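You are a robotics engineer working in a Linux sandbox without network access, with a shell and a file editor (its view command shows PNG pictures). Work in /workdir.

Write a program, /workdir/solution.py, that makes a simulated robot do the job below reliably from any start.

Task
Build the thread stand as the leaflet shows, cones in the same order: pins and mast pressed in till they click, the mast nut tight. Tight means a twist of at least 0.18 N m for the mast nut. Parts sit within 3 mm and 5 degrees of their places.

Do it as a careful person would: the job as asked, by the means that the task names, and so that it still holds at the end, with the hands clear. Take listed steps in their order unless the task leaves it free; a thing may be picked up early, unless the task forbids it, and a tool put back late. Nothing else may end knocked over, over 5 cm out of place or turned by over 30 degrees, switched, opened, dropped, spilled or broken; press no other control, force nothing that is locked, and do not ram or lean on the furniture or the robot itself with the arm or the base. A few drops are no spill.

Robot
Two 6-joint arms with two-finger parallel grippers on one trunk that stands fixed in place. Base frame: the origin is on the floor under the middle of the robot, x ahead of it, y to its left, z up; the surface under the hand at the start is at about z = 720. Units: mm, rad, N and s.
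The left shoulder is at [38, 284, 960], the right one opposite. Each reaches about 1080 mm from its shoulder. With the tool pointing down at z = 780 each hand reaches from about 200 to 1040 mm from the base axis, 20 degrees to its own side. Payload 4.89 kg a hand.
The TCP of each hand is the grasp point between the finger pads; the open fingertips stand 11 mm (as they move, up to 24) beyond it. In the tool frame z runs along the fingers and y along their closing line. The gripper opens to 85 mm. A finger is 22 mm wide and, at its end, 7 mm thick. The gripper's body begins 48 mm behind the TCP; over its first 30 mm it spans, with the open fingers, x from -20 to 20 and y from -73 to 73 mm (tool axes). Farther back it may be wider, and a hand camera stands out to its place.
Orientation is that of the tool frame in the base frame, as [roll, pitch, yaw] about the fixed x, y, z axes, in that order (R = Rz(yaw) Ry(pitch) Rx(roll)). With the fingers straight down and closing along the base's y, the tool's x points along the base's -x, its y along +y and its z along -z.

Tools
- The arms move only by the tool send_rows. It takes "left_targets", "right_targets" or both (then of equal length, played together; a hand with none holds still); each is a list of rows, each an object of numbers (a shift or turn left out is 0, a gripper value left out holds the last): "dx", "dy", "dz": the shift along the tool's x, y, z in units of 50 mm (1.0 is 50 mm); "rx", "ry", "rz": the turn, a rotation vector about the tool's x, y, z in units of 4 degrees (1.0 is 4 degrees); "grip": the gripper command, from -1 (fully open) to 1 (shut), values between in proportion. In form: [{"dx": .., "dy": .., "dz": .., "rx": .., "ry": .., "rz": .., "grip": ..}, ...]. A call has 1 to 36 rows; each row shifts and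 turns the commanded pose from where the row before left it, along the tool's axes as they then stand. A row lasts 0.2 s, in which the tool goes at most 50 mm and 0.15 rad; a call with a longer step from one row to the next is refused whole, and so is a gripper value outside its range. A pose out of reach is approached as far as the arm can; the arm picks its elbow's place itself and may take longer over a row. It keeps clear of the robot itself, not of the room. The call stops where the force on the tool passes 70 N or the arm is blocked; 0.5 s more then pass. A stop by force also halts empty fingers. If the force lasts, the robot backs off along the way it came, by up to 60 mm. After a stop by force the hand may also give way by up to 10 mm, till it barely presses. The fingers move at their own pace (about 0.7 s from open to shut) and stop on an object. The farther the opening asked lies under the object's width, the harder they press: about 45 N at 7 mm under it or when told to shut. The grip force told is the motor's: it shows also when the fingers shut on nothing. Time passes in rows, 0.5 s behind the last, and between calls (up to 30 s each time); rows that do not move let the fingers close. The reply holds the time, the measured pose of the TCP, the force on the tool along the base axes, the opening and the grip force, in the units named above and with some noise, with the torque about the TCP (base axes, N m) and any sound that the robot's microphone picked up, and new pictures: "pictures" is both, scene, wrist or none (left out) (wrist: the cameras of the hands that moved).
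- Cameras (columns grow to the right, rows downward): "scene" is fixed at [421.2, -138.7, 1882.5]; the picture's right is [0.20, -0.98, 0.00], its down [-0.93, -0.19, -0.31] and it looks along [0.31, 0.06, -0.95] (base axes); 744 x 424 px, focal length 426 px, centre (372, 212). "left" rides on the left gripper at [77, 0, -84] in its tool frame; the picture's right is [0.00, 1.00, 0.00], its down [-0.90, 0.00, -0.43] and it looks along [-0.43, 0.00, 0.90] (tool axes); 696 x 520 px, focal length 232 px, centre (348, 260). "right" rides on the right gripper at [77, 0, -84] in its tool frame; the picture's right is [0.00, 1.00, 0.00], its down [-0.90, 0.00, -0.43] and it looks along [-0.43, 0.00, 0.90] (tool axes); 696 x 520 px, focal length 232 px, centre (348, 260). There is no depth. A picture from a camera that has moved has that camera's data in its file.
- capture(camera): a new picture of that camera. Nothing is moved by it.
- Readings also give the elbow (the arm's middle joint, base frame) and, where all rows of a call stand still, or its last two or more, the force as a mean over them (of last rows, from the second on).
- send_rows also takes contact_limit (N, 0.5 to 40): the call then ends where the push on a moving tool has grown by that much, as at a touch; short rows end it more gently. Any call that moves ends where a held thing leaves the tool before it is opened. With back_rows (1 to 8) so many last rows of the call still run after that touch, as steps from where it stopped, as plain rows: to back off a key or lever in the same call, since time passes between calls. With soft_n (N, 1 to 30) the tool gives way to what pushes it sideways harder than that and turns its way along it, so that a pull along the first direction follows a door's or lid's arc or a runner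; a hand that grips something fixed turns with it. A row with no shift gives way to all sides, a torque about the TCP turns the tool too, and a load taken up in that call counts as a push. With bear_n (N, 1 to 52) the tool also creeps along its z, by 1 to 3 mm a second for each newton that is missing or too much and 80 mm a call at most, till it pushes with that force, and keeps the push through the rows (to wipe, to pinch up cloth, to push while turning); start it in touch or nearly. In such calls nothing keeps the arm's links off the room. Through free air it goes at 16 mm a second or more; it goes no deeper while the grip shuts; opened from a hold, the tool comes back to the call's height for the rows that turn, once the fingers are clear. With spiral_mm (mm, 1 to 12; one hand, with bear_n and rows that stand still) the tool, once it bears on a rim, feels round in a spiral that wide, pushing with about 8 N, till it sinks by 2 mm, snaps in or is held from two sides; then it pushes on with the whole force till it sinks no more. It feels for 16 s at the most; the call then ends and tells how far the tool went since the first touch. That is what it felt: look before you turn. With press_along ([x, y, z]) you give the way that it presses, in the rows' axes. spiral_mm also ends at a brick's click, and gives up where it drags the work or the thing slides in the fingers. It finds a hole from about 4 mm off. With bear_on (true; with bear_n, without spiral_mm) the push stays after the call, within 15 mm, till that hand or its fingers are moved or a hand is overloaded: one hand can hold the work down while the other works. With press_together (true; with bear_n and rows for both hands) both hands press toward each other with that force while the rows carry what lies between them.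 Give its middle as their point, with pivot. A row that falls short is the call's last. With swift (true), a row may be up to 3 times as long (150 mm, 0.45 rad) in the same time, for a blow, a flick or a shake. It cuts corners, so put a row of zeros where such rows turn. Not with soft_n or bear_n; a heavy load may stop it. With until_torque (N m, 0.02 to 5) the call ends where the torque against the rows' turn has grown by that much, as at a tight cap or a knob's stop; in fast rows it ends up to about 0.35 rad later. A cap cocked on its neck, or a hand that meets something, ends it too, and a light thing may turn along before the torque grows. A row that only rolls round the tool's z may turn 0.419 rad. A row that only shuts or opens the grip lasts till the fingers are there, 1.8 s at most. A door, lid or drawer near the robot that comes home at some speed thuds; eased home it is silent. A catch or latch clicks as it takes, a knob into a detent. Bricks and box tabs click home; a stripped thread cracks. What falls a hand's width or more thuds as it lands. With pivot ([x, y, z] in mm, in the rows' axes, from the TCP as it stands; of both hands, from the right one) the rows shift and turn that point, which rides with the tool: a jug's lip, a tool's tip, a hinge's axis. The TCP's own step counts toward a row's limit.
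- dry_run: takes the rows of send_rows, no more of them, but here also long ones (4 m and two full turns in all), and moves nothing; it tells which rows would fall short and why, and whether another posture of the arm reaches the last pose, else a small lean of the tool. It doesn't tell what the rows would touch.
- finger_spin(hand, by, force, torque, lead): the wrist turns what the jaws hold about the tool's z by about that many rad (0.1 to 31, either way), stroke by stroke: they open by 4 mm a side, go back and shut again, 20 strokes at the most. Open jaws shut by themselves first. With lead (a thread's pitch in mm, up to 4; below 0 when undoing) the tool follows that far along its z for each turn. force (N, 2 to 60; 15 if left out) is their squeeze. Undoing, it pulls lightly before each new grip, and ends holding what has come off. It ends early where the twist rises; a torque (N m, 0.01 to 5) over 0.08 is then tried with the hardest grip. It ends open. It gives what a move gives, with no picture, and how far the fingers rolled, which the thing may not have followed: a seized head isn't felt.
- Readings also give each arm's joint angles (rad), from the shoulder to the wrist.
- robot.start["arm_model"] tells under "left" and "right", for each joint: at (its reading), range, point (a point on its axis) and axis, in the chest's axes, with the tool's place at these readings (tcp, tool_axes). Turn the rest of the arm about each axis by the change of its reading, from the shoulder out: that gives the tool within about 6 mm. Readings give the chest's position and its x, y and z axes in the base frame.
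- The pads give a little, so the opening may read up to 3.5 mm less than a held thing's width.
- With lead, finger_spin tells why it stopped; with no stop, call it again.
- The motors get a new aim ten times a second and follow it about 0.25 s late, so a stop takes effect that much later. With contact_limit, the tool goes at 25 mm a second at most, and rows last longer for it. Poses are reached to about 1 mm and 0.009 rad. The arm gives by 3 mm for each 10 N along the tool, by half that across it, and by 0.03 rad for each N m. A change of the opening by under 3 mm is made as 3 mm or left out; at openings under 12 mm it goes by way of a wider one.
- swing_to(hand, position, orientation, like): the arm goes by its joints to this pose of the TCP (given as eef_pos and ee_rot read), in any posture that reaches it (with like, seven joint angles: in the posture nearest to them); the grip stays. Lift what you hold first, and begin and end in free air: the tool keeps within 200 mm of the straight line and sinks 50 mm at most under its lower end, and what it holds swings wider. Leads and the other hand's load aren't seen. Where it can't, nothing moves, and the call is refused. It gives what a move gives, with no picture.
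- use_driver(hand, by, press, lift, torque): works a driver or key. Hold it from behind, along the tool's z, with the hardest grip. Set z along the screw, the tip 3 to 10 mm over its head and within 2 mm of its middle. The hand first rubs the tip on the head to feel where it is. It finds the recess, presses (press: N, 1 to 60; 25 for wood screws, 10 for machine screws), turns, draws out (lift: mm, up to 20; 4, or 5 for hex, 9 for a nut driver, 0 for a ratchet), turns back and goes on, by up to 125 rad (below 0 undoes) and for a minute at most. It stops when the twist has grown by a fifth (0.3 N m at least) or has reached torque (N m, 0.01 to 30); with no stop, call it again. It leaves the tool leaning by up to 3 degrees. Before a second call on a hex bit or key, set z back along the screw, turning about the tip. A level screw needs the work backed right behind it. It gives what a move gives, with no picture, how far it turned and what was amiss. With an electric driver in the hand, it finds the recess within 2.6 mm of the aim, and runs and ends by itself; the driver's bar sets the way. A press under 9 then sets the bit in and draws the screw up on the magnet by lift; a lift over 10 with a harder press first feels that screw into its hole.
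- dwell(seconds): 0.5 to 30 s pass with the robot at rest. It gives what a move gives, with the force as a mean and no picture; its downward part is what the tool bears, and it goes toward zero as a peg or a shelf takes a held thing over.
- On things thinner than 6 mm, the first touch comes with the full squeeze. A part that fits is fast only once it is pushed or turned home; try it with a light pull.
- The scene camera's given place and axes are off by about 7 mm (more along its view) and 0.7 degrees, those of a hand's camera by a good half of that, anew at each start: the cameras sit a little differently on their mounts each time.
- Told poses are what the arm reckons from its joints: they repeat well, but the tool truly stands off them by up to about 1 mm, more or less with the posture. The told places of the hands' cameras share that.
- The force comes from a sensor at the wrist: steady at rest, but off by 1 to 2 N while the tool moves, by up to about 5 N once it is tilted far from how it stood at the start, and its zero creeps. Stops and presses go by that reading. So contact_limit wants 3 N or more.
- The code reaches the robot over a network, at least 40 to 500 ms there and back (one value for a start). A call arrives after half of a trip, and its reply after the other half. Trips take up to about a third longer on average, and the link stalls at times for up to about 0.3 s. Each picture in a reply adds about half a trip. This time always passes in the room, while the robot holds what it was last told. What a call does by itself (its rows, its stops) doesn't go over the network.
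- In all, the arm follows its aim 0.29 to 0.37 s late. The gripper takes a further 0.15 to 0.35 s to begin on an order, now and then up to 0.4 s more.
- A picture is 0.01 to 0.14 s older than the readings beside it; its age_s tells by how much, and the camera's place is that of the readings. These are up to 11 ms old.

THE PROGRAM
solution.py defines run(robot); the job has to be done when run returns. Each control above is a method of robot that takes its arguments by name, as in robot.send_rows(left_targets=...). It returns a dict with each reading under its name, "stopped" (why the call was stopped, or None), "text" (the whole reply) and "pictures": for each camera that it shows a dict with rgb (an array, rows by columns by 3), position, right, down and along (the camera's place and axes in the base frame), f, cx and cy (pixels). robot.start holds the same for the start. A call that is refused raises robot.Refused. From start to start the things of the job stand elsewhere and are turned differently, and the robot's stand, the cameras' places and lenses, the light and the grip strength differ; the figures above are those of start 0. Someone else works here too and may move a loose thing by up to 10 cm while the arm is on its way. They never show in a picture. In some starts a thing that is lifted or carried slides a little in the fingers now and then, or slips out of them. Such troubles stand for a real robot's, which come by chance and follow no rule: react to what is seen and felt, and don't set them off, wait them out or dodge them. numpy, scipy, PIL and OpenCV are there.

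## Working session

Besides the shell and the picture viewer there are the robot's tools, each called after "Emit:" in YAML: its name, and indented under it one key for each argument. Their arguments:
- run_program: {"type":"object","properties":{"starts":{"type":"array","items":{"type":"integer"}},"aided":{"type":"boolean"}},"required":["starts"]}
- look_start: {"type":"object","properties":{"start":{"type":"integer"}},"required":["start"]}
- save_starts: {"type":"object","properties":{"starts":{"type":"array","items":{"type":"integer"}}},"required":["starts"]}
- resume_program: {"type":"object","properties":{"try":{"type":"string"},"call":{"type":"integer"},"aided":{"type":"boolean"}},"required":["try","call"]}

Start 0 reads:
clock: 0.0
left_eef_pos: [569.5, 203.5, 1017.5]
left_ee_rot: [3.142, 0.0, -3.141]
left_ft_force: [0.0, 0.0, 0.0]
left_wrist_torque: [0.0, 0.0, 0.0]
left_grip_width: 85.1
left_gripper_force: 0.1
left_joint angles: [0.157, 0.15, 0.0, 1.733, 1.883, 1.571, 0.157]
left_elbow: [122.1, 403.2, 1380.1]
right_eef_pos: [603.4, -386.6, 1002.3]
right_ee_rot: [-3.14, 0.0, 3.14]
right_ft_force: [0.0, 0.0, 0.0]
right_wrist_torque: [0.0, 0.0, 0.0]
right_grip_width: 85.1
right_gripper_force: 0.1
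right_joint angles: [-0.187, 0.143, 0.0, 1.784, 1.927, 1.573, -0.185]
right_elbow: [120.9, -424.0, 1380.8]
chest position: [-0.0, 0.1, 960.1]
chest axes: [[1.0, 0.0, 0.0], [0.0, 1.0, 0.0], [0.0, 0.0, 1.0]]
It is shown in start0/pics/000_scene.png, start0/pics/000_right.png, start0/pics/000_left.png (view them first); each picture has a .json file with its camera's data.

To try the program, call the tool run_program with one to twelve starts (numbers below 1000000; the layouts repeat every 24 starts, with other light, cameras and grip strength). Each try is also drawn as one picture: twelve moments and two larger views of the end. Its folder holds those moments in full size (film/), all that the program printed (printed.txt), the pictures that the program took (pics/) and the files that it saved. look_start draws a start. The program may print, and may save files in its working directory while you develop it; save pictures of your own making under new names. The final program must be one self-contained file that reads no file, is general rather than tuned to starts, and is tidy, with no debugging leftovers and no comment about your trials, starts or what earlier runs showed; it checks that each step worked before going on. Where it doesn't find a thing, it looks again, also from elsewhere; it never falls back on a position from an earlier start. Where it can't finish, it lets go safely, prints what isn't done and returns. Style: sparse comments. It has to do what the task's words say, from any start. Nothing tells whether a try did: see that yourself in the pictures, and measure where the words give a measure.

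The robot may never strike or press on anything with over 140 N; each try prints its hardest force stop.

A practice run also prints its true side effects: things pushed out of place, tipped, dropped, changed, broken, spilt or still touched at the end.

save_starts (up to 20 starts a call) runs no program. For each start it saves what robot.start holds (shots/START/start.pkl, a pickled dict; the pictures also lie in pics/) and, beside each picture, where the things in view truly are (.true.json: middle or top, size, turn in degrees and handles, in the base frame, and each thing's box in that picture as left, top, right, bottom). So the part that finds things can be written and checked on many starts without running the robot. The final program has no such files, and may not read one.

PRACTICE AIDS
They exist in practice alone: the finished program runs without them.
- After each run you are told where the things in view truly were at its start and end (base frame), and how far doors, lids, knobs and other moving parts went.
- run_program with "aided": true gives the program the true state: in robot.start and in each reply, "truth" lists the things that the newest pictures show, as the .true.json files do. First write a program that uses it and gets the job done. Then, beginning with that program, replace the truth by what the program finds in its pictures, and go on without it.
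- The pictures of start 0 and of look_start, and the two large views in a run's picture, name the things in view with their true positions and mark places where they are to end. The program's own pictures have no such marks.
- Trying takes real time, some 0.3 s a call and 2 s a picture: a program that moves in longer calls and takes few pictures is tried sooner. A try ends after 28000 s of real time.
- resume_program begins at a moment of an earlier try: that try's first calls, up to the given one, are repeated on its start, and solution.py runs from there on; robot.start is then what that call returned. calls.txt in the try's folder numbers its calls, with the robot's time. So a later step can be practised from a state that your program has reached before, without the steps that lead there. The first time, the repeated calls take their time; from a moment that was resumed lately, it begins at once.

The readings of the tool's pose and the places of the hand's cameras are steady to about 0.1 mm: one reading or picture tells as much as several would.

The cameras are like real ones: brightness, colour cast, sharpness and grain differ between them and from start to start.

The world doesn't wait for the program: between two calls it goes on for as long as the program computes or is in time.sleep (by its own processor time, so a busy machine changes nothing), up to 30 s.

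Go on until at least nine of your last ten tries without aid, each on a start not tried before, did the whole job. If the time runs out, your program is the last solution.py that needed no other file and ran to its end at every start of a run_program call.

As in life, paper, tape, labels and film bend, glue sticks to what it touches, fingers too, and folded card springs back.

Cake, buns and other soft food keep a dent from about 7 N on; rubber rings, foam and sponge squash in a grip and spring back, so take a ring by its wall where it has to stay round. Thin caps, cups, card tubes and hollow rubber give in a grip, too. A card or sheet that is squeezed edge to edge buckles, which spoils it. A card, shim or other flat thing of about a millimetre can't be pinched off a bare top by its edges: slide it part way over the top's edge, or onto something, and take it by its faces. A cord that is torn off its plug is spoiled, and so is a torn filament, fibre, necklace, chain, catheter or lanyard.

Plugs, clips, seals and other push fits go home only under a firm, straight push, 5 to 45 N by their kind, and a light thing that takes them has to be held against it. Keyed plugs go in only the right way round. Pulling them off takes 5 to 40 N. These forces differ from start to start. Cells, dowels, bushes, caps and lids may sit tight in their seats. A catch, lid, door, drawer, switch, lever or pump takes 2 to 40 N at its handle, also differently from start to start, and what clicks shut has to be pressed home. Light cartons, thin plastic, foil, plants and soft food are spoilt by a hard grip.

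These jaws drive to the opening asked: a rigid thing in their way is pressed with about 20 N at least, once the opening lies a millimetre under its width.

```bash
cd /workdir; ls -laR . | head -50; cat start0/pics/*.json; nproc; free -g; python3 -c "import numpy, scipy, cv2, PIL; print(numpy.__version__, scipy.__version__, cv2.__version__, PIL.__version__)"; python3 --version
```

```text
.:
total 16
drwxr-xr-x  4 agent agent 4096 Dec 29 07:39 .
drwxr-xr-x 22 root  root  4096 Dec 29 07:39 ..
drwxr-xr-x  2 agent agent 4096 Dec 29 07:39 pics
drwxr-xr-x  3 agent agent 4096 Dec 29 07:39 start0

./pics:
total 8
drwxr-xr-x 2 agent agent 4096 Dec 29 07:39 .
drwxr-xr-x 4 agent agent 4096 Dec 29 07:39 ..

./start0:
total 12
drwxr-xr-x 3 agent agent 4096 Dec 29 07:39 .
drwxr-xr-x 4 agent agent 4096 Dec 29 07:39 ..
drwxr-xr-x 2 agent agent 4096 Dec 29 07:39 pics

./start0/pics:
total 1396
drwxr-xr-x 2 agent agent   4096 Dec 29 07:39 .
drwxr-xr-x 3 agent agent   4096 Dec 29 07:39 ..
-rw-r--r-- 1 agent agent    190 Jan  1  1970 000_left.json
-rw-r--r-- 1 agent agent 480839 Jan  1  1970 000_left.png
-rw-r--r-- 1 agent agent    195 Jan  1  1970 000_right.json
-rw-r--r-- 1 agent agent 409215 Jan  1  1970 000_right.png
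-rw-r--r-- 1 agent agent    196 Jan  1  1970 000_scene.json
-rw-r--r-- 1 agent agent 512900 Jan  1  1970 000_scene.png
{"position": [491.8, 204.7, 1102.5], "right": [0.002, 1.0, 0.0], "down": [0.9031, -0.0018, 0.4293], "along": [0.4293, -0.0008, -0.9031], "f": 231.6, "cx": 348.0, "cy": 260.0, "age_s": 0.036}{"position": [526.3, -386.4, 1086.0], "right": [0.003, 1.0, -0.0009], "down": [0.9032, -0.0024, 0.4292], "along": [0.4292, -0.0021, -0.9032], "f": 231.6, "cx": 348.0, "cy": 260.0, "age_s": 0.037}{"position": [421.2, -138.7, 1882.5], "right": [0.2032, -0.9791, 0.0], "down": [-0.9294, -0.1928, -0.3148], "along": [0.3083, 0.064, -0.9492], "f": 426.3, "cx": 372.0, "cy": 212.0, "age_s": 0.046}2
               total        used        free      shared  buff/cache   available
Mem:               3           0           3           0           0           3
Swap:              0           0           0
2.3.5 1.16.1 4.12.0 12.3.0
Python 3.13.15
```

View /workdir/start0/pics/000_scene.png

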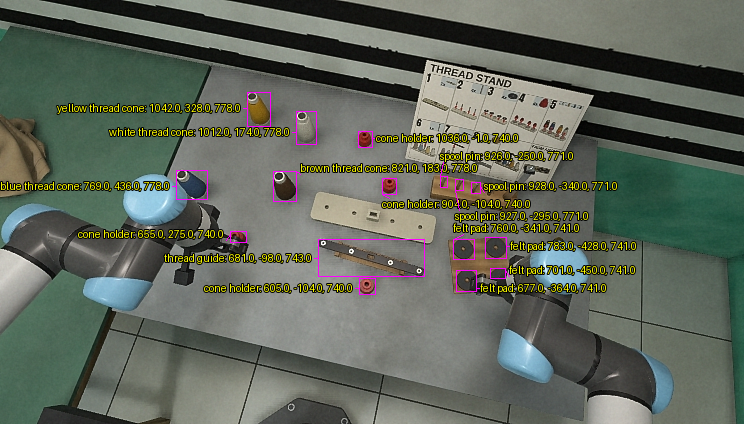

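View /workdir/start0/pics/000_right.png

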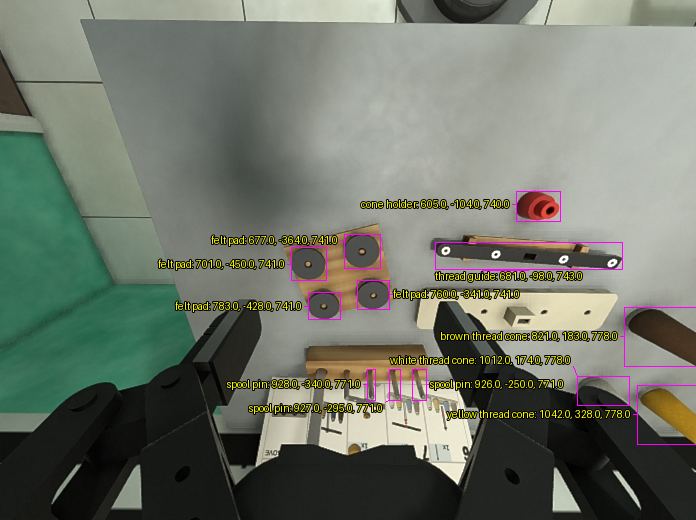

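View /workdir/start0/pics/000_left.png

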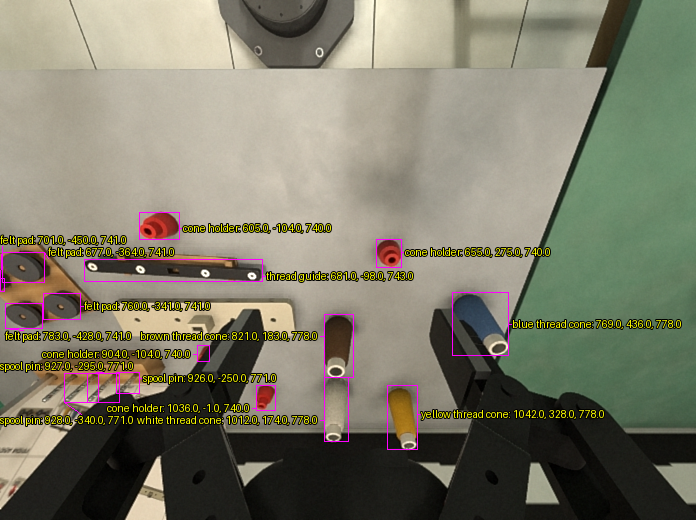

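Emit:
save_starts:
  starts: [0,1,2,3,4,5,6,7,8,9,10,11]

```text
shots/0: start.pkl, pics/000_scene.true.json, pics/000_right.true.json, pics/000_left.true.json
shots/1: start.pkl, pics/000_scene.true.json, pics/000_right.true.json, pics/000_left.true.json
shots/2: start.pkl, pics/000_scene.true.json, pics/000_right.true.json, pics/000_left.true.json
shots/3: start.pkl, pics/000_scene.true.json, pics/000_right.true.json, pics/000_left.true.json
shots/4: start.pkl, pics/000_scene.true.json, pics/000_right.true.json, pics/000_left.true.json
shots/5: start.pkl, pics/000_scene.true.json, pics/000_right.true.json, pics/000_left.true.json
shots/6: start.pkl, pics/000_scene.true.json, pics/000_right.true.json, pics/000_left.true.json
shots/7: start.pkl, pics/000_scene.true.json, pics/000_right.true.json, pics/000_left.true.json
shots/8: start.pkl, pics/000_scene.true.json, pics/000_right.true.json, pics/000_left.true.json
shots/9: start.pkl, pics/000_scene.true.json, pics/000_right.true.json, pics/000_left.true.json
shots/10: start.pkl, pics/000_scene.true.json, pics/000_right.true.json, pics/000_left.true.json
shots/11: start.pkl, pics/000_scene.true.json, pics/000_right.true.json, pics/000_left.true.json
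```

Emit:
look_start:
  start: 1

```text
clock: 0.0
left_eef_pos: [559.4, 218.8, 1065.5]
left_ee_rot: [-3.141, 0.0, -3.141]
left_ft_force: [0.0, 0.0, 0.0]
left_wrist_torque: [0.0, 0.0, 0.0]
left_grip_width: 85.3
left_gripper_force: 0.1
left_joint angles: [0.131, 0.087, 0.0, 1.679, 1.766, 1.571, 0.133]
left_elbow: [96.0, 407.9, 1383.0]
right_eef_pos: [561.4, -222.0, 989.4]
right_ee_rot: [3.141, 0.0, -3.142]
right_ft_force: [0.0, 0.0, 0.0]
right_wrist_torque: [0.0, 0.0, 0.0]
right_grip_width: 85.3
right_gripper_force: 0.0
right_joint angles: [0.124, 0.141, 0.0, 1.82, 1.962, 1.571, 0.126]
right_elbow: [118.1, -405.9, 1381.2]
chest position: [0.1, -0.2, 960.0]
chest axes: [[1.0, 0.0, 0.0], [0.0, 1.0, 0.0], [0.0, 0.0, 1.0]]
pictures: runs/002_start1/pics/000_scene.png, runs/002_start1/pics/000_right.png, runs/002_start1/pics/000_left.png
```

```bash
cd /workdir; ls -R shots/0 runs; cat shots/0/pics/000_scene.true.json; echo; cat shots/0/pics/000_right.true.json; echo; python3 -c "
import pickle
s=pickle.load(open('shots/0/start.pkl','rb'))
for k,v in s.items():
    if k=='pictures':
        for c,p in v.items(): print(c,{a:(b if a!='rgb' else b.shape) for a,b in p.items()})
    else: print(k,repr(v))
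"
```

```text
runs:
002_start1

runs/002_start1:
pics

runs/002_start1/pics:
000_left.json
000_left.png
000_right.json
000_right.png
000_scene.json
000_scene.png

shots/0:
pics
start.pkl

shots/0/pics:
000_left.json
000_left.png
000_left.true.json
000_right.json
000_right.png
000_right.true.json
000_scene.json
000_scene.png
000_scene.true.json
{"time_s": 0.0, "things": [{"name": "felt pad", "centre": [677.0, -364.0, 741.0], "size": [56.0, 56.0, 7.0], "yaw": 15.0, "tilt": 0, "foot_top_z": [738.0, 745.0], "box": [456, 270, 476, 291]}, {"name": "cone holder", "centre": [655.0, 275.0, 740.0], "size": [42.0, 42.0, 40.0], "yaw": -60.0, "tilt": 0, "foot_top_z": [720.0, 760.0], "box": [230, 231, 246, 242]}, {"name": "brown thread cone", "centre": [821.0, 183.0, 778.0], "size": [59.0, 59.0, 116.0], "yaw": -34.0, "tilt": 0, "foot_top_z": [720.0, 836.0], "box": [273, 171, 296, 201]}, {"name": "felt pad", "centre": [701.0, -450.0, 741.0], "size": [56.0, 56.0, 7.0], "yaw": 15.0, "tilt": 0, "foot_top_z": [738.0, 745.0], "box": [490, 268, 505, 278]}, {"name": "cone holder", "centre": [605.0, -104.0, 740.0], "size": [42.0, 42.0, 40.0], "yaw": 53.0, "tilt": 0, "foot_top_z": [720.0, 760.0], "box": [359, 278, 375, 294]}, {"name": "blue thread cone", "centre": [769.0, 436.0, 778.0], "size": [59.0, 59.0, 116.0], "yaw": -121.0, "tilt": 0, "foot_top_z": [720.0, 836.0], "box": [176, 170, 207, 199]}, {"name": "felt pad", "centre": [760.0, -341.0, 741.0], "size": [56.0, 56.0, 7.0], "yaw": 15.0, "tilt": 0, "foot_top_z": [738.0, 745.0], "box": [453, 239, 474, 259]}, {"name": "cone holder", "centre": [1036.0, -1.0, 740.0], "size": [42.0, 42.0, 40.0], "yaw": -32.0, "tilt": 0, "foot_top_z": [720.0, 760.0], "box": [358, 131, 372, 147]}, {"name": "yellow thread cone", "centre": [1042.0, 328.0, 778.0],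 "size": [59.0, 59.0, 116.0], "yaw": -151.0, "tilt": 0, "foot_top_z": [720.0, 836.0], "box": [247, 92, 270, 126]}, {"name": "felt pad", "centre": [783.0, -428.0, 741.0], "size": [56.0, 56.0, 7.0], "yaw": 15.0, "tilt": 0, "foot_top_z": [738.0, 745.0], "box": [485, 237, 506, 258]}, {"name": "cone holder", "centre": [904.0, -104.0, 740.0], "size": [42.0, 42.0, 40.0], "yaw": 177.0, "tilt": 0, "foot_top_z": [720.0, 760.0], "box": [382, 178, 396, 194]}, {"name": "white thread cone", "centre": [1012.0, 174.0, 778.0], "size": [59.0, 59.0, 116.0], "yaw": 77.0, "tilt": 0, "foot_top_z": [720.0, 836.0], "box": [296, 111, 316, 144]}, {"name": "thread guide", "centre": [681.0, -98.0, 743.0], "size": [296.0, 22.0, 10.0], "yaw": -94.0, "tilt": 0, "foot_top_z": [738.0, 748.0], "box": [318, 239, 424, 276]}, {"name": "spool pin", "centre": [926.0, -250.0, 771.0], "size": [10.0, 10.0, 90.0], "yaw": 2.0, "tilt": 0, "foot_top_z": [726.0, 816.0], "box": [440, 176, 447, 187]}, {"name": "spool pin", "centre": [927.0, -295.0, 771.0], "size": [10.0, 10.0, 90.0], "yaw": 2.0, "tilt": 0, "foot_top_z": [726.0, 816.0], "box": [455, 179, 463, 190]}, {"name": "spool pin", "centre": [928.0, -340.0, 771.0], "size": [10.0, 10.0, 90.0], "yaw": 2.0, "tilt": 0, "foot_top_z": [726.0, 816.0], "box": [471, 182, 480, 193]}]}
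{"time_s": 0.0, "things": [{"name": "felt pad", "centre": [677.0, -364.0, 741.0], "size": [56.0, 56.0, 7.0], "yaw": 15.0, "tilt": 0, "foot_top_z": [738.0, 745.0], "box": [344, 234, 380, 268]}, {"name": "cone holder", "centre": [655.0, 275.0, 740.0], "size": [42.0, 42.0, 40.0], "yaw": -60.0, "tilt": 0, "foot_top_z": [720.0, 760.0]}, {"name": "brown thread cone", "centre": [821.0, 183.0, 778.0], "size": [59.0, 59.0, 116.0], "yaw": -34.0, "tilt": 0, "foot_top_z": [720.0, 836.0], "box": [624, 307, 696, 366]}, {"name": "felt pad", "centre": [701.0, -450.0, 741.0], "size": [56.0, 56.0, 7.0], "yaw": 15.0, "tilt": 0, "foot_top_z": [738.0, 745.0], "box": [291, 247, 326, 280]}, {"name": "cone holder", "centre": [605.0, -104.0, 740.0], "size": [42.0, 42.0, 40.0], "yaw": 53.0, "tilt": 0, "foot_top_z": [720.0, 760.0], "box": [516, 191, 560, 221]}, {"name": "blue thread cone", "centre": [769.0, 436.0, 778.0], "size": [59.0, 59.0, 116.0], "yaw": -121.0, "tilt": 0, "foot_top_z": [720.0, 836.0]}, {"name": "felt pad", "centre": [760.0, -341.0, 741.0], "size": [56.0, 56.0, 7.0], "yaw": 15.0, "tilt": 0, "foot_top_z": [738.0, 745.0], "box": [357, 280, 389, 309]}, {"name": "cone holder", "centre": [1036.0, -1.0, 740.0], "size": [42.0, 42.0, 40.0], "yaw": -32.0, "tilt": 0, "foot_top_z": [720.0, 760.0]}, {"name": "yellow thread cone", "centre": [1042.0, 328.0, 778.0], "size": [59.0, 59.0, 116.0], "yaw": -151.0, "tilt": 0, "foot_top_z": [720.0, 836.0], "box": [637, 385, 696, 444]}, {"name": "felt pad", "centre": [783.0, -428.0, 741.0], "size": [56.0, 56.0, 7.0], "yaw": 15.0, "tilt": 0, "foot_top_z": [738.0, 745.0], "box": [308, 292, 340, 319]}, {"name": "cone holder", "centre": [904.0, -104.0, 740.0], "size": [42.0, 42.0, 40.0], "yaw": 177.0, "tilt": 0, "foot_top_z": [720.0, 760.0]}, {"name": "white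 thread cone", "centre": [1012.0, 174.0, 778.0], "size": [59.0, 59.0, 116.0], "yaw": 77.0, "tilt": 0, "foot_top_z": [720.0, 836.0], "box": [577, 376, 629, 405]}, {"name": "thread guide", "centre": [681.0, -98.0, 743.0], "size": [296.0, 22.0, 10.0], "yaw": -94.0, "tilt": 0, "foot_top_z": [738.0, 748.0], "box": [435, 242, 622, 269]}, {"name": "spool pin", "centre": [926.0, -250.0, 771.0], "size": [10.0, 10.0, 90.0], "yaw": 2.0, "tilt": 0, "foot_top_z": [726.0, 816.0], "box": [412, 369, 426, 400]}, {"name": "spool pin", "centre": [927.0, -295.0, 771.0], "size": [10.0, 10.0, 90.0], "yaw": 2.0, "tilt": 0, "foot_top_z": [726.0, 816.0], "box": [389, 369, 400, 400]}, {"name": "spool pin", "centre": [928.0, -340.0, 771.0], "size": [10.0, 10.0, 90.0], "yaw": 2.0, "tilt": 0, "foot_top_z": [726.0, 816.0], "box": [367, 369, 375, 400]}]}
stopped None
text 'clock: 0.0\nleft_eef_pos: [569.5, 203.5, 1017.5]\nleft_ee_rot: [3.142, 0.0, -3.141]\nleft_ft_force: [0.0, 0.0, 0.0]\nleft_wrist_torque: [0.0, 0.0, 0.0]\nleft_grip_width: 85.1\nleft_gripper_force: 0.1\nleft_joint angles: [0.157, 0.15, 0.0, 1.733, 1.883, 1.571, 0.157]\nleft_elbow: [122.1, 403.2, 1380.1]\nright_eef_pos: [603.4, -386.6, 1002.3]\nright_ee_rot: [-3.14, 0.0, 3.14]\nright_ft_force: [0.0, 0.0, 0.0]\nright_wrist_torque: [0.0, 0.0, 0.0]\nright_grip_width: 85.1\nright_gripper_force: 0.1\nright_joint angles: [-0.187, 0.143, 0.0, 1.784, 1.927, 1.573, -0.185]\nright_elbow: [120.9, -424.0, 1380.8]\nchest position: [-0.0, 0.1, 960.1]\nchest axes: [[1.0, 0.0, 0.0], [0.0, 1.0, 0.0], [0.0, 0.0, 1.0]]'
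clock 0.0
left_eef_pos [569.5, 203.5, 1017.5]
left_ee_rot [3.142, 0.0, -3.141]
left_ft_force [0.0, 0.0, 0.0]
left_wrist_torque [0.0, 0.0, 0.0]
left_grip_width 85.1
left_gripper_force 0.1
left_joint angles [0.157, 0.15, 0.0, 1.733, 1.883, 1.571, 0.157]
left_elbow [122.1, 403.2, 1380.1]
right_eef_pos [603.4, -386.6, 1002.3]
right_ee_rot [-3.14, 0.0, 3.14]
right_ft_force [0.0, 0.0, 0.0]
right_wrist_torque [0.0, 0.0, 0.0]
right_grip_width 85.1
right_gripper_force 0.1
right_joint angles [-0.187, 0.143, 0.0, 1.784, 1.927, 1.573, -0.185]
right_elbow [120.9, -424.0, 1380.8]
chest position [-0.0, 0.1, 960.1]
chest axes [[1.0, 0.0, 0.0], [0.0, 1.0, 0.0], [0.0, 0.0, 1.0]]
scene {'position': array([ 421.2, -138.7, 1882.5]), 'right': array([ 0.2032, -0.9791,  0.    ]), 'down': array([-0.9294, -0.1928, -0.3148]), 'along': array([ 0.3083,  0.064 , -0.9492]), 'f': 426.3, 'cx': 372.0, 'cy': 212.0, 'age_s': 0.046, 'rgb': (424, 744, 3)}
right {'position': array([ 526.3, -386.4, 1086. ]), 'right': array([ 3.e-03,  1.e+00, -9.e-04]), 'down': array([ 0.9032, -0.0024,  0.4292]), 'along': array([ 0.4292, -0.0021, -0.9032]), 'f': 231.6, 'cx': 348.0, 'cy': 260.0, 'age_s': 0.037, 'rgb': (520, 696, 3)}
left {'position': array([ 491.8,  204.7, 1102.5]), 'right': array([0.002, 1.   , 0.   ]), 'down': array([ 0.9031, -0.0018,  0.4293]), 'along': array([ 4.293e-01, -8.000e-04, -9.031e-01]), 'f': 231.6, 'cx': 348.0, 'cy': 260.0, 'age_s': 0.036, 'rgb': (520, 696, 3)}
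arm_model {'left': {'at': [0.15708, 0.15097, 0.0, 1.73276, 1.88391, 1.57062, 0.15708], 'range': [[-2.96706, 2.96706], [-1.65806, 1.95477], [0.0, 0.0], [0.03491, 2.86234], [-1.15192, 4.76475], [-2.96706, 2.96706], [-3.05433, 3.05433]], 'point': [[60.0, 420.0, 0.0], [38.4, 283.7, 0.0], [38.4, 283.7, 0.0], [122.0, 403.1, 420.2], [490.4, 344.8, 299.5], [470.5, 219.3, 299.5], [569.3, 203.7, 199.5]], 'axis': [[0.0, 0.0, -1.0], [0.1564, 0.9877, 0.0], [0.0, 0.0, 0.0], [0.1564, 0.9877, 0.0], [-0.1564, -0.9877, 0.0], [0.9877, -0.1564, 0.0002], [-0.0001, 0.0002, 1.0]], 'slides': [False, False, False, False, False, False, False], 'tcp': [569.3, 203.6, 57.5], 'tool_axes': [[-1.0, 0.0, -0.0001], [0.0, 1.0, -0.0002], [0.0001, -0.0002, -1.0]]}, 'right': {'at': [-0.18675, 0.14242, 0.0, 1.7839, 1.92667, 1.57184, -0.1857], 'range': [[-2.96706, 2.96706], [-1.65806, 1.95477], [0.0, 0.0], [0.03491, 2.86234], [-1.15192, 4.76475], [-2.96706, 2.96706], [-3.05433, 3.05433]], 'point': [[60.0, -420.0, 0.0], [85.6, -284.4, 0.0], [85.6, -284.4, 0.0], [120.5, -424.3, 420.7], [481.6, -492.6, 284.3], [505.2, -367.8, 284.3], [603.5, -386.5, 184.3]], 'axis': [[0.0, 0.0, 1.0], [0.1857, 0.9826, 0.0], [0.0, 0.0, 0.0], [0.1857, 0.9826, 0.0], [-0.1857, -0.9826, 0.0], [-0.9826, 0.1857, -0.0003], [0.0002, -0.0011, -1.0]], 'slides': [False, False, False, False, False, False, False], 'tcp': [603.5, -386.6, 42.3], 'tool_axes': [[-1.0, 0.0011, -0.0002], [0.0011, 1.0, -0.0011], [0.0002, -0.0011, -1.0]]}}
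```

View /workdir/runs/002_start1/pics/000_scene.png

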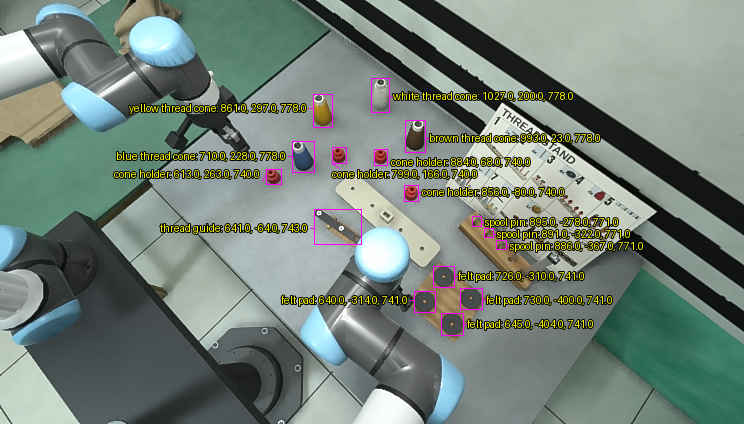

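Emit:
save_starts:
  starts: [12,13,14,15,16,17,18,19,20,21,22,23]

```text
shots/12: start.pkl, pics/000_scene.true.json, pics/000_right.true.json, pics/000_left.true.json
shots/13: start.pkl, pics/000_scene.true.json, pics/000_right.true.json, pics/000_left.true.json
shots/14: start.pkl, pics/000_scene.true.json, pics/000_right.true.json, pics/000_left.true.json
shots/15: start.pkl, pics/000_scene.true.json, pics/000_right.true.json, pics/000_left.true.json
shots/16: start.pkl, pics/000_scene.true.json, pics/000_right.true.json, pics/000_left.true.json
shots/17: start.pkl, pics/000_scene.true.json, pics/000_right.true.json, pics/000_left.true.json
shots/18: start.pkl, pics/000_scene.true.json, pics/000_right.true.json, pics/000_left.true.json
shots/19: start.pkl, pics/000_scene.true.json, pics/000_right.true.json, pics/000_left.true.json
shots/20: start.pkl, pics/000_scene.true.json, pics/000_right.true.json, pics/000_left.true.json
shots/21: start.pkl, pics/000_scene.true.json, pics/000_right.true.json, pics/000_left.true.json
shots/22: start.pkl, pics/000_scene.true.json, pics/000_right.true.json, pics/000_left.true.json
shots/23: start.pkl, pics/000_scene.true.json, pics/000_right.true.json, pics/000_left.true.json
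```

```bash
cd /workdir; mkdir -p v; python3 -c "
from PIL import Image
for g in range(2):
    W=Image.new('RGB',(744*2,424*3))
    for i in range(6):
        W.paste(Image.open(f'shots/{g*6+i}/pics/000_scene.png'),(744*(i%2),424*(i//2)))
    W.save(f'v/scenes{g}.png')
im=Image.open('shots/0/pics/000_scene.png').crop((390,50,620,230)).resize((1380,1080),Image.BICUBIC).save('v/a.png')
"
```

```text
(no output)
```

View /workdir/v/scenes0.png

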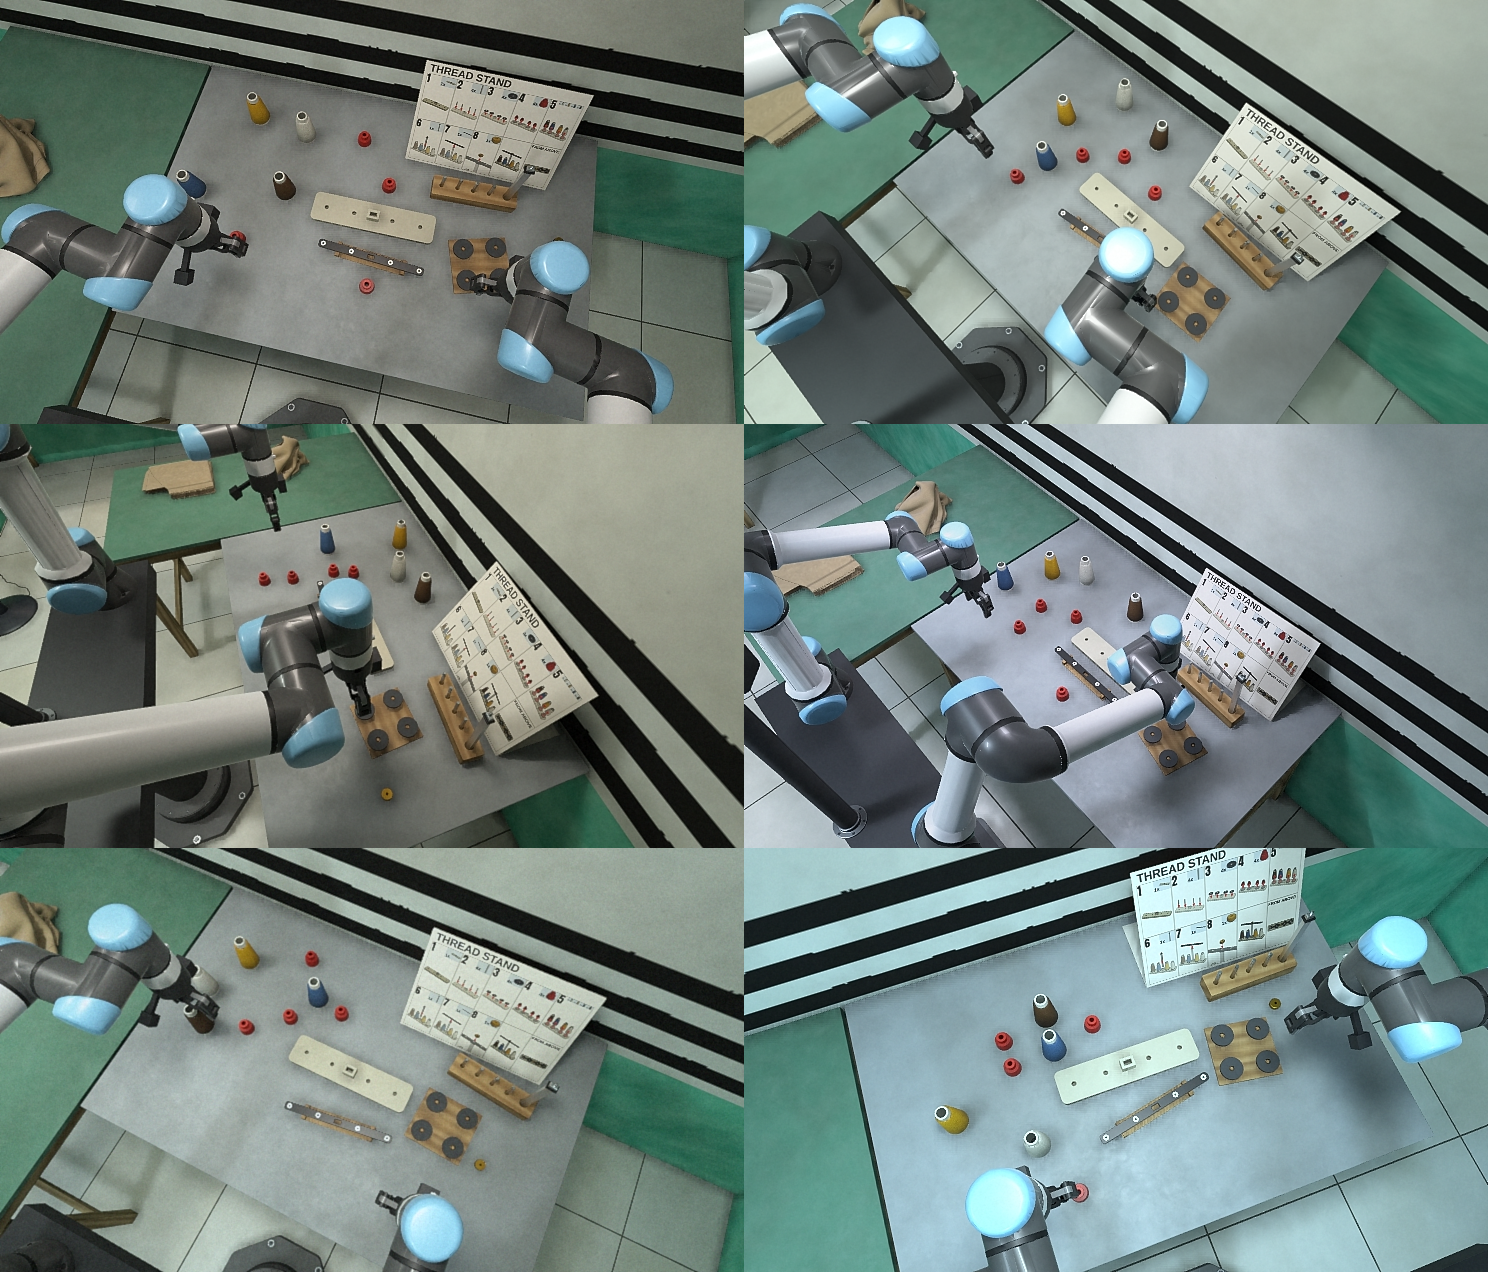

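View /workdir/v/a.png

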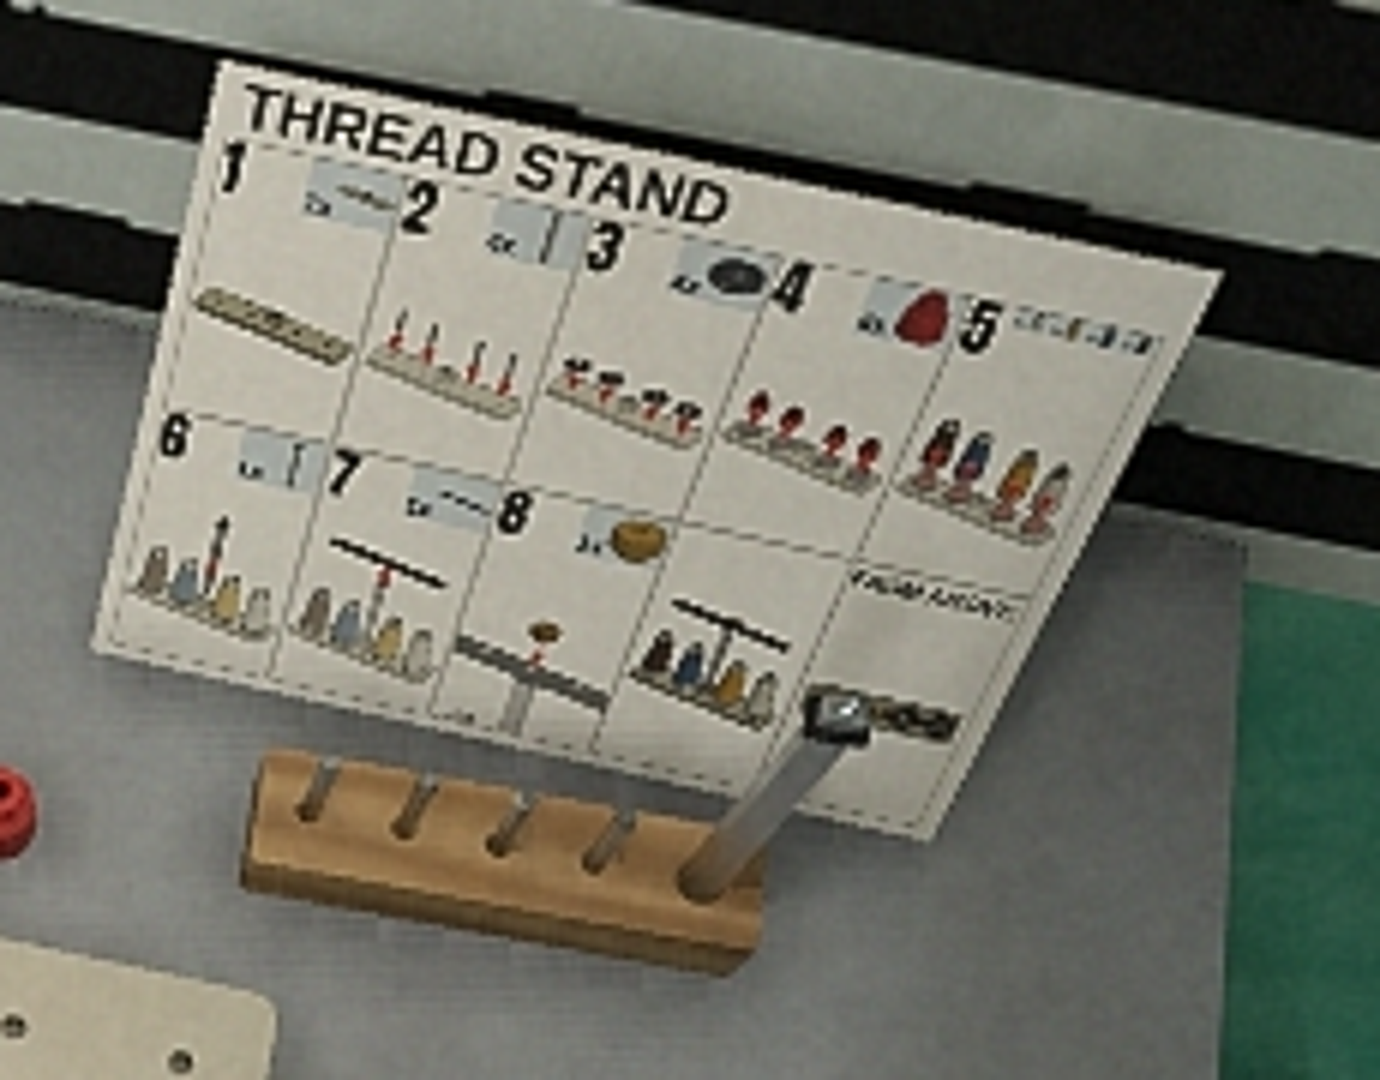

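```bash
cd /workdir; python3 -c "
from PIL import Image
for g in range(4):
    W=Image.new('RGB',(744*2,424*3))
    for i in range(6):
        W.paste(Image.open(f'shots/{g*6+i}/pics/000_scene.png'),(744*(i%2),424*(i//2)))
    W.save(f'v/scenes{g}.png')
import json
for s in range(24):
    d={}
    for c in ['scene','left','right']:
        for t in json.load(open(f'shots/{s}/pics/000_{c}.true.json'))['things']:
            d[(t['name'],tuple(t['centre']))]=t
    print('---',s)
    print('; '.join(f\"{k[0].replace('thread ','')} {int(k[1][0])},{int(k[1][1])},{int(k[1][2])}\"+(f\" y{d[k]['yaw']:.0f}\" if 'cone' not in k[0] else '') for k in sorted(d)))
"
```

```text
--- 0
blue cone 769,436,778; brown cone 821,183,778; cone holder 605,-104,740; cone holder 655,275,740; cone holder 904,-104,740; cone holder 1036,-1,740; felt pad 677,-364,741 y15; felt pad 701,-450,741 y15; felt pad 760,-341,741 y15; felt pad 783,-428,741 y15; spool pin 926,-250,771 y2; spool pin 927,-295,771 y2; spool pin 928,-340,771 y2; guide 681,-98,743 y-94; white cone 1012,174,778; yellow cone 1042,328,778
--- 1
blue cone 710,228,778; brown cone 993,23,778; cone holder 613,263,740; cone holder 799,166,740; cone holder 856,-80,740; cone holder 884,68,740; felt pad 640,-314,741 y3; felt pad 645,-404,741 y3; felt pad 726,-310,741 y3; felt pad 730,-400,741 y3; spool pin 886,-367,771 y-6; spool pin 891,-322,771 y-6; spool pin 895,-278,771 y-6; guide 641,-64,743 y-82; white cone 1027,200,778; yellow cone 861,297,778
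--- 2
blue cone 789,478,778; brown cone 1033,125,778; cone holder 528,389,740; cone holder 627,364,740; cone holder 776,348,740; cone holder 843,317,740; felt pad 706,-212,741 y4; felt pad 712,-301,741 y4; felt pad 792,-206,741 y4; felt pad 798,-295,741 y4; spool pin 928,-304,771 y-4; spool pin 931,-259,771 y-4; spool pin 935,-214,771 y-4; guide 703,156,743 y-93; white cone 992,250,778; yellow cone 1063,410,778
--- 3
blue cone 753,454,778; brown cone 994,20,778; cone holder 600,-52,740; cone holder 665,258,740; cone holder 780,281,740; cone holder 838,156,740; felt pad 680,-441,741 y-14; felt pad 702,-354,741 y-14; felt pad 763,-462,741 y-14; felt pad 786,-375,741 y-14; spool pin 933,-375,771 y-3; spool pin 935,-330,771 y-3; spool pin 938,-285,771 y-3; guide 699,-54,743 y-90; white cone 986,268,778; yellow cone 910,376,778
--- 4
blue cone 957,204,778; brown cone 743,459,778; cone holder 789,347,740; cone holder 871,251,740; cone holder 945,123,740; cone holder 1064,284,740; felt pad 733,-309,741 y-4; felt pad 738,-220,741 y-4; felt pad 818,-315,741 y-4; felt pad 824,-225,741 y-4; spool pin 929,-336,771 y-8; spool pin 935,-292,771 y-8; spool pin 941,-247,771 y-8; guide 661,-13,743 y-82; white cone 849,511,778; yellow cone 978,449,778
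--- 5
blue cone 894,173,778; brown cone 985,165,778; cone holder 556,223,740; cone holder 889,282,740; cone holder 929,64,740; cone holder 960,284,740; felt pad 690,-300,741 y-9; felt pad 704,-211,741 y-9; felt pad 775,-313,741 y-9; felt pad 789,-224,741 y-9; spool pin 918,-259,771 y2; spool pin 919,-304,771 y2; spool pin 921,-349,771 y2; guide 677,-6,743 y-78; white cone 688,278,778; yellow cone 804,442,778
--- 6
blue cone 644,226,778; brown cone 785,311,778; cone holder 511,306,740; cone holder 703,412,740; cone holder 734,209,740; cone holder 871,169,740; felt pad 676,-348,741 y23; felt pad 711,-431,741 y23; felt pad 756,-315,741 y23; felt pad 791,-398,741 y23; spool pin 893,-359,771 y-3; spool pin 896,-314,771 y-3; spool pin 898,-269,771 y-3; guide 615,-61,743 y-107; white cone 939,60,778; yellow cone 1000,485,778
--- 7
blue cone 655,357,778; brown cone 1004,247,778; cone holder 603,281,740; cone holder 682,477,740; cone holder 892,175,740; cone holder 947,63,740; felt pad 601,-266,741 y-9; felt pad 614,-177,741 y-9; felt pad 686,-279,741 y-9; felt pad 699,-190,741 y-9; spool pin 885,-218,771 y-6; spool pin 890,-174,771 y-6; spool pin 895,-129,771 y-6; guide 614,69,743 y-93; white cone 782,350,778; yellow cone 806,568,778
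--- 8
blue cone 766,163,778; brown cone 888,-34,778; cone holder 729,318,740; cone holder 846,71,740; cone holder 912,166,740; cone holder 1020,115,740; felt pad 706,-423,741 y-1; felt pad 707,-333,741 y-1; felt pad 792,-424,741 y-1; felt pad 793,-334,741 y-1; spool pin 879,-356,771 y-1; spool pin 879,-311,771 y-1; spool pin 880,-266,771 y-1; guide 632,-93,743 y-74; white cone 838,259,778; yellow cone 835,422,778
--- 9
blue cone 855,178,778; brown cone 971,130,778; cone holder 528,339,740; cone holder 850,478,740; cone holder 920,330,740; cone holder 1046,477,740; felt pad 579,-289,741 y-13; felt pad 600,-201,741 y-13; felt pad 663,-309,741 y-13; felt pad 684,-221,741 y-13; spool pin 870,-196,771 y3; spool pin 872,-241,771 y3; spool pin 874,-286,771 y3; guide 605,40,743 y-87; white cone 774,359,778; yellow cone 1069,164,778
--- 10
blue cone 879,-127,778; brown cone 917,218,778; cone holder 617,252,740; cone holder 722,193,740; cone holder 858,30,740; cone holder 950,42,740; felt pad 660,-360,741 y9; felt pad 674,-449,741 y9; felt pad 745,-347,741 y9; felt pad 759,-436,741 y9; spool pin 893,-343,771 y-3; spool pin 895,-298,771 y-3; spool pin 898,-254,771 y-3; guide 617,-49,743 y-73; white cone 731,312,778; yellow cone 843,411,778
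--- 11
blue cone 828,304,778; brown cone 1074,331,778; cone holder 584,149,740; cone holder 659,107,740; cone holder 683,217,740; cone holder 771,389,740; felt pad 692,-339,741 y29; felt pad 735,-418,741 y29; felt pad 767,-298,741 y29; felt pad 810,-377,741 y29; spool pin 922,-228,771 y6; spool pin 926,-272,771 y6; spool pin 931,-317,771 y6; guide 664,-87,743 y-72; white cone 953,155,778; yellow cone 1019,478,778
--- 12
blue cone 924,50,778; brown cone 936,352,778; cone holder 506,-100,740; cone holder 552,288,740; cone holder 702,383,740; cone holder 862,-104,740; felt pad 579,-489,741 y-13; felt pad 600,-401,741 y-13; felt pad 663,-509,741 y-13; felt pad 684,-421,741 y-13; spool pin 831,-433,771 y-5; spool pin 835,-388,771 y-5; spool pin 839,-343,771 y-5; guide 595,-53,743 y-97; white cone 862,198,778; yellow cone 738,97,778
--- 13
blue cone 1070,-42,778; brown cone 951,159,778; cone holder 790,164,740; cone holder 867,324,740; cone holder 912,242,740; cone holder 932,-173,740; felt pad 749,-511,741 y-3; felt pad 753,-421,741 y-3; felt pad 835,-515,741 y-3; felt pad 839,-425,741 y-3; spool pin 941,-419,771 y-1; spool pin 942,-374,771 y-1; spool pin 943,-329,771 y-1; guide 690,-56,743 y-90; white cone 945,23,778; yellow cone 980,356,778
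--- 14
blue cone 798,275,778; brown cone 921,273,778; cone holder 562,260,740; cone holder 994,343,740; cone holder 1040,43,740; cone holder 1049,130,740; felt pad 757,-317,741 y-7; felt pad 768,-228,741 y-7; felt pad 842,-328,741 y-7; felt pad 854,-238,741 y-7; spool pin 938,-197,771 y1; spool pin 939,-242,771 y1; spool pin 940,-287,771 y1; guide 653,5,743 y-74; white cone 668,240,778; yellow cone 788,381,778
--- 15
blue cone 749,236,778; brown cone 613,280,778; cone holder 633,-118,740; cone holder 666,177,740; cone holder 873,482,740; cone holder 1031,92,740; felt pad 718,-285,741 y8; felt pad 730,-374,741 y8; felt pad 803,-274,741 y8; felt pad 815,-363,741 y8; spool pin 913,-284,771 y1; spool pin 914,-329,771 y1; spool pin 915,-374,771 y1; guide 710,-52,743 y-87; white cone 943,337,778; yellow cone 848,311,778
--- 16
blue cone 620,327,778; brown cone 979,471,778; cone holder 615,166,740; cone holder 689,228,740; cone holder 893,50,740; cone holder 980,-59,740; felt pad 721,-414,741 y-3; felt pad 726,-324,741 y-3; felt pad 807,-418,741 y-3; felt pad 812,-329,741 y-3; spool pin 925,-381,771 y0; spool pin 925,-336,771 y0; spool pin 925,-291,771 y0; guide 667,-27,743 y-65; white cone 865,289,778; yellow cone 1074,274,778
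--- 17
blue cone 958,-29,778; brown cone 903,156,778; cone holder 565,222,740; cone holder 774,288,740; cone holder 904,265,740; cone holder 1009,304,740; felt pad 688,-338,741 y-20; felt pad 719,-254,741 y-20; felt pad 768,-368,741 y-20; felt pad 799,-283,741 y-20; spool pin 917,-226,771 y2; spool pin 918,-271,771 y2; spool pin 920,-316,771 y2; guide 647,0,743 y-95; white cone 892,347,778; yellow cone 616,324,778
--- 18
blue cone 912,529,778; brown cone 1009,168,778; cone holder 632,-27,740; cone holder 746,317,740; cone holder 947,43,740; cone holder 976,319,740; felt pad 722,-251,741 y0; felt pad 722,-161,741 y0; felt pad 808,-251,741 y0; felt pad 808,-161,741 y0; spool pin 936,-172,771 y1; spool pin 937,-217,771 y1; spool pin 938,-262,771 y1; guide 707,55,743 y-91; white cone 573,334,778; yellow cone 1064,429,778
--- 19
blue cone 649,241,778; brown cone 1067,115,778; cone holder 632,352,740; cone holder 776,200,740; cone holder 932,322,740; cone holder 951,-76,740; felt pad 693,-345,741 y13; felt pad 713,-433,741 y13; felt pad 777,-326,741 y13; felt pad 797,-414,741 y13; spool pin 896,-282,771 y-1; spool pin 897,-237,771 y-1; spool pin 898,-192,771 y-1; guide 660,29,743 y-92; white cone 970,34,778; yellow cone 865,94,778
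--- 20
blue cone 948,525,778; brown cone 799,329,778; cone holder 638,329,740; cone holder 717,254,740; cone holder 796,456,740; cone holder 921,433,740; felt pad 729,-317,741 y-4; felt pad 736,-227,741 y-4; felt pad 815,-323,741 y-4; felt pad 822,-234,741 y-4; spool pin 919,-223,771 y1; spool pin 920,-268,771 y1; spool pin 921,-312,771 y1; guide 706,56,743 y-86; white cone 615,237,778; yellow cone 1012,254,778
--- 21
blue cone 959,506,778; brown cone 994,101,778; cone holder 573,254,740; cone holder 781,437,740; cone holder 806,324,740; cone holder 863,148,740; felt pad 694,-326,741 y3; felt pad 699,-416,741 y3; felt pad 780,-321,741 y3; felt pad 785,-411,741 y3; spool pin 877,-272,771 y-3; spool pin 880,-227,771 y-3; spool pin 883,-182,771 y-3; guide 609,-12,743 y-77; white cone 787,246,778; yellow cone 1055,277,778
--- 22
blue cone 969,151,778; brown cone 999,390,778; cone holder 650,203,740; cone holder 673,493,740; cone holder 834,116,740; cone holder 835,260,740; felt pad 655,-260,741 y17; felt pad 682,-346,741 y17; felt pad 737,-235,741 y17; felt pad 764,-321,741 y17; spool pin 885,-255,771 y3; spool pin 887,-300,771 y3; spool pin 890,-345,771 y3; guide 624,-4,743 y-99; white cone 870,496,778; yellow cone 854,356,778
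--- 23
blue cone 695,231,778; brown cone 969,274,778; cone holder 628,328,740; cone holder 661,-47,740; cone holder 833,209,740; cone holder 1041,75,740; felt pad 720,-326,741 y6; felt pad 729,-416,741 y6; felt pad 806,-318,741 y6; felt pad 815,-407,741 y6; spool pin 975,-380,771 y-3; spool pin 977,-335,771 y-3; spool pin 980,-290,771 y-3; guide 757,2,743 y-93; white cone 853,345,778; yellow cone 923,439,778
```

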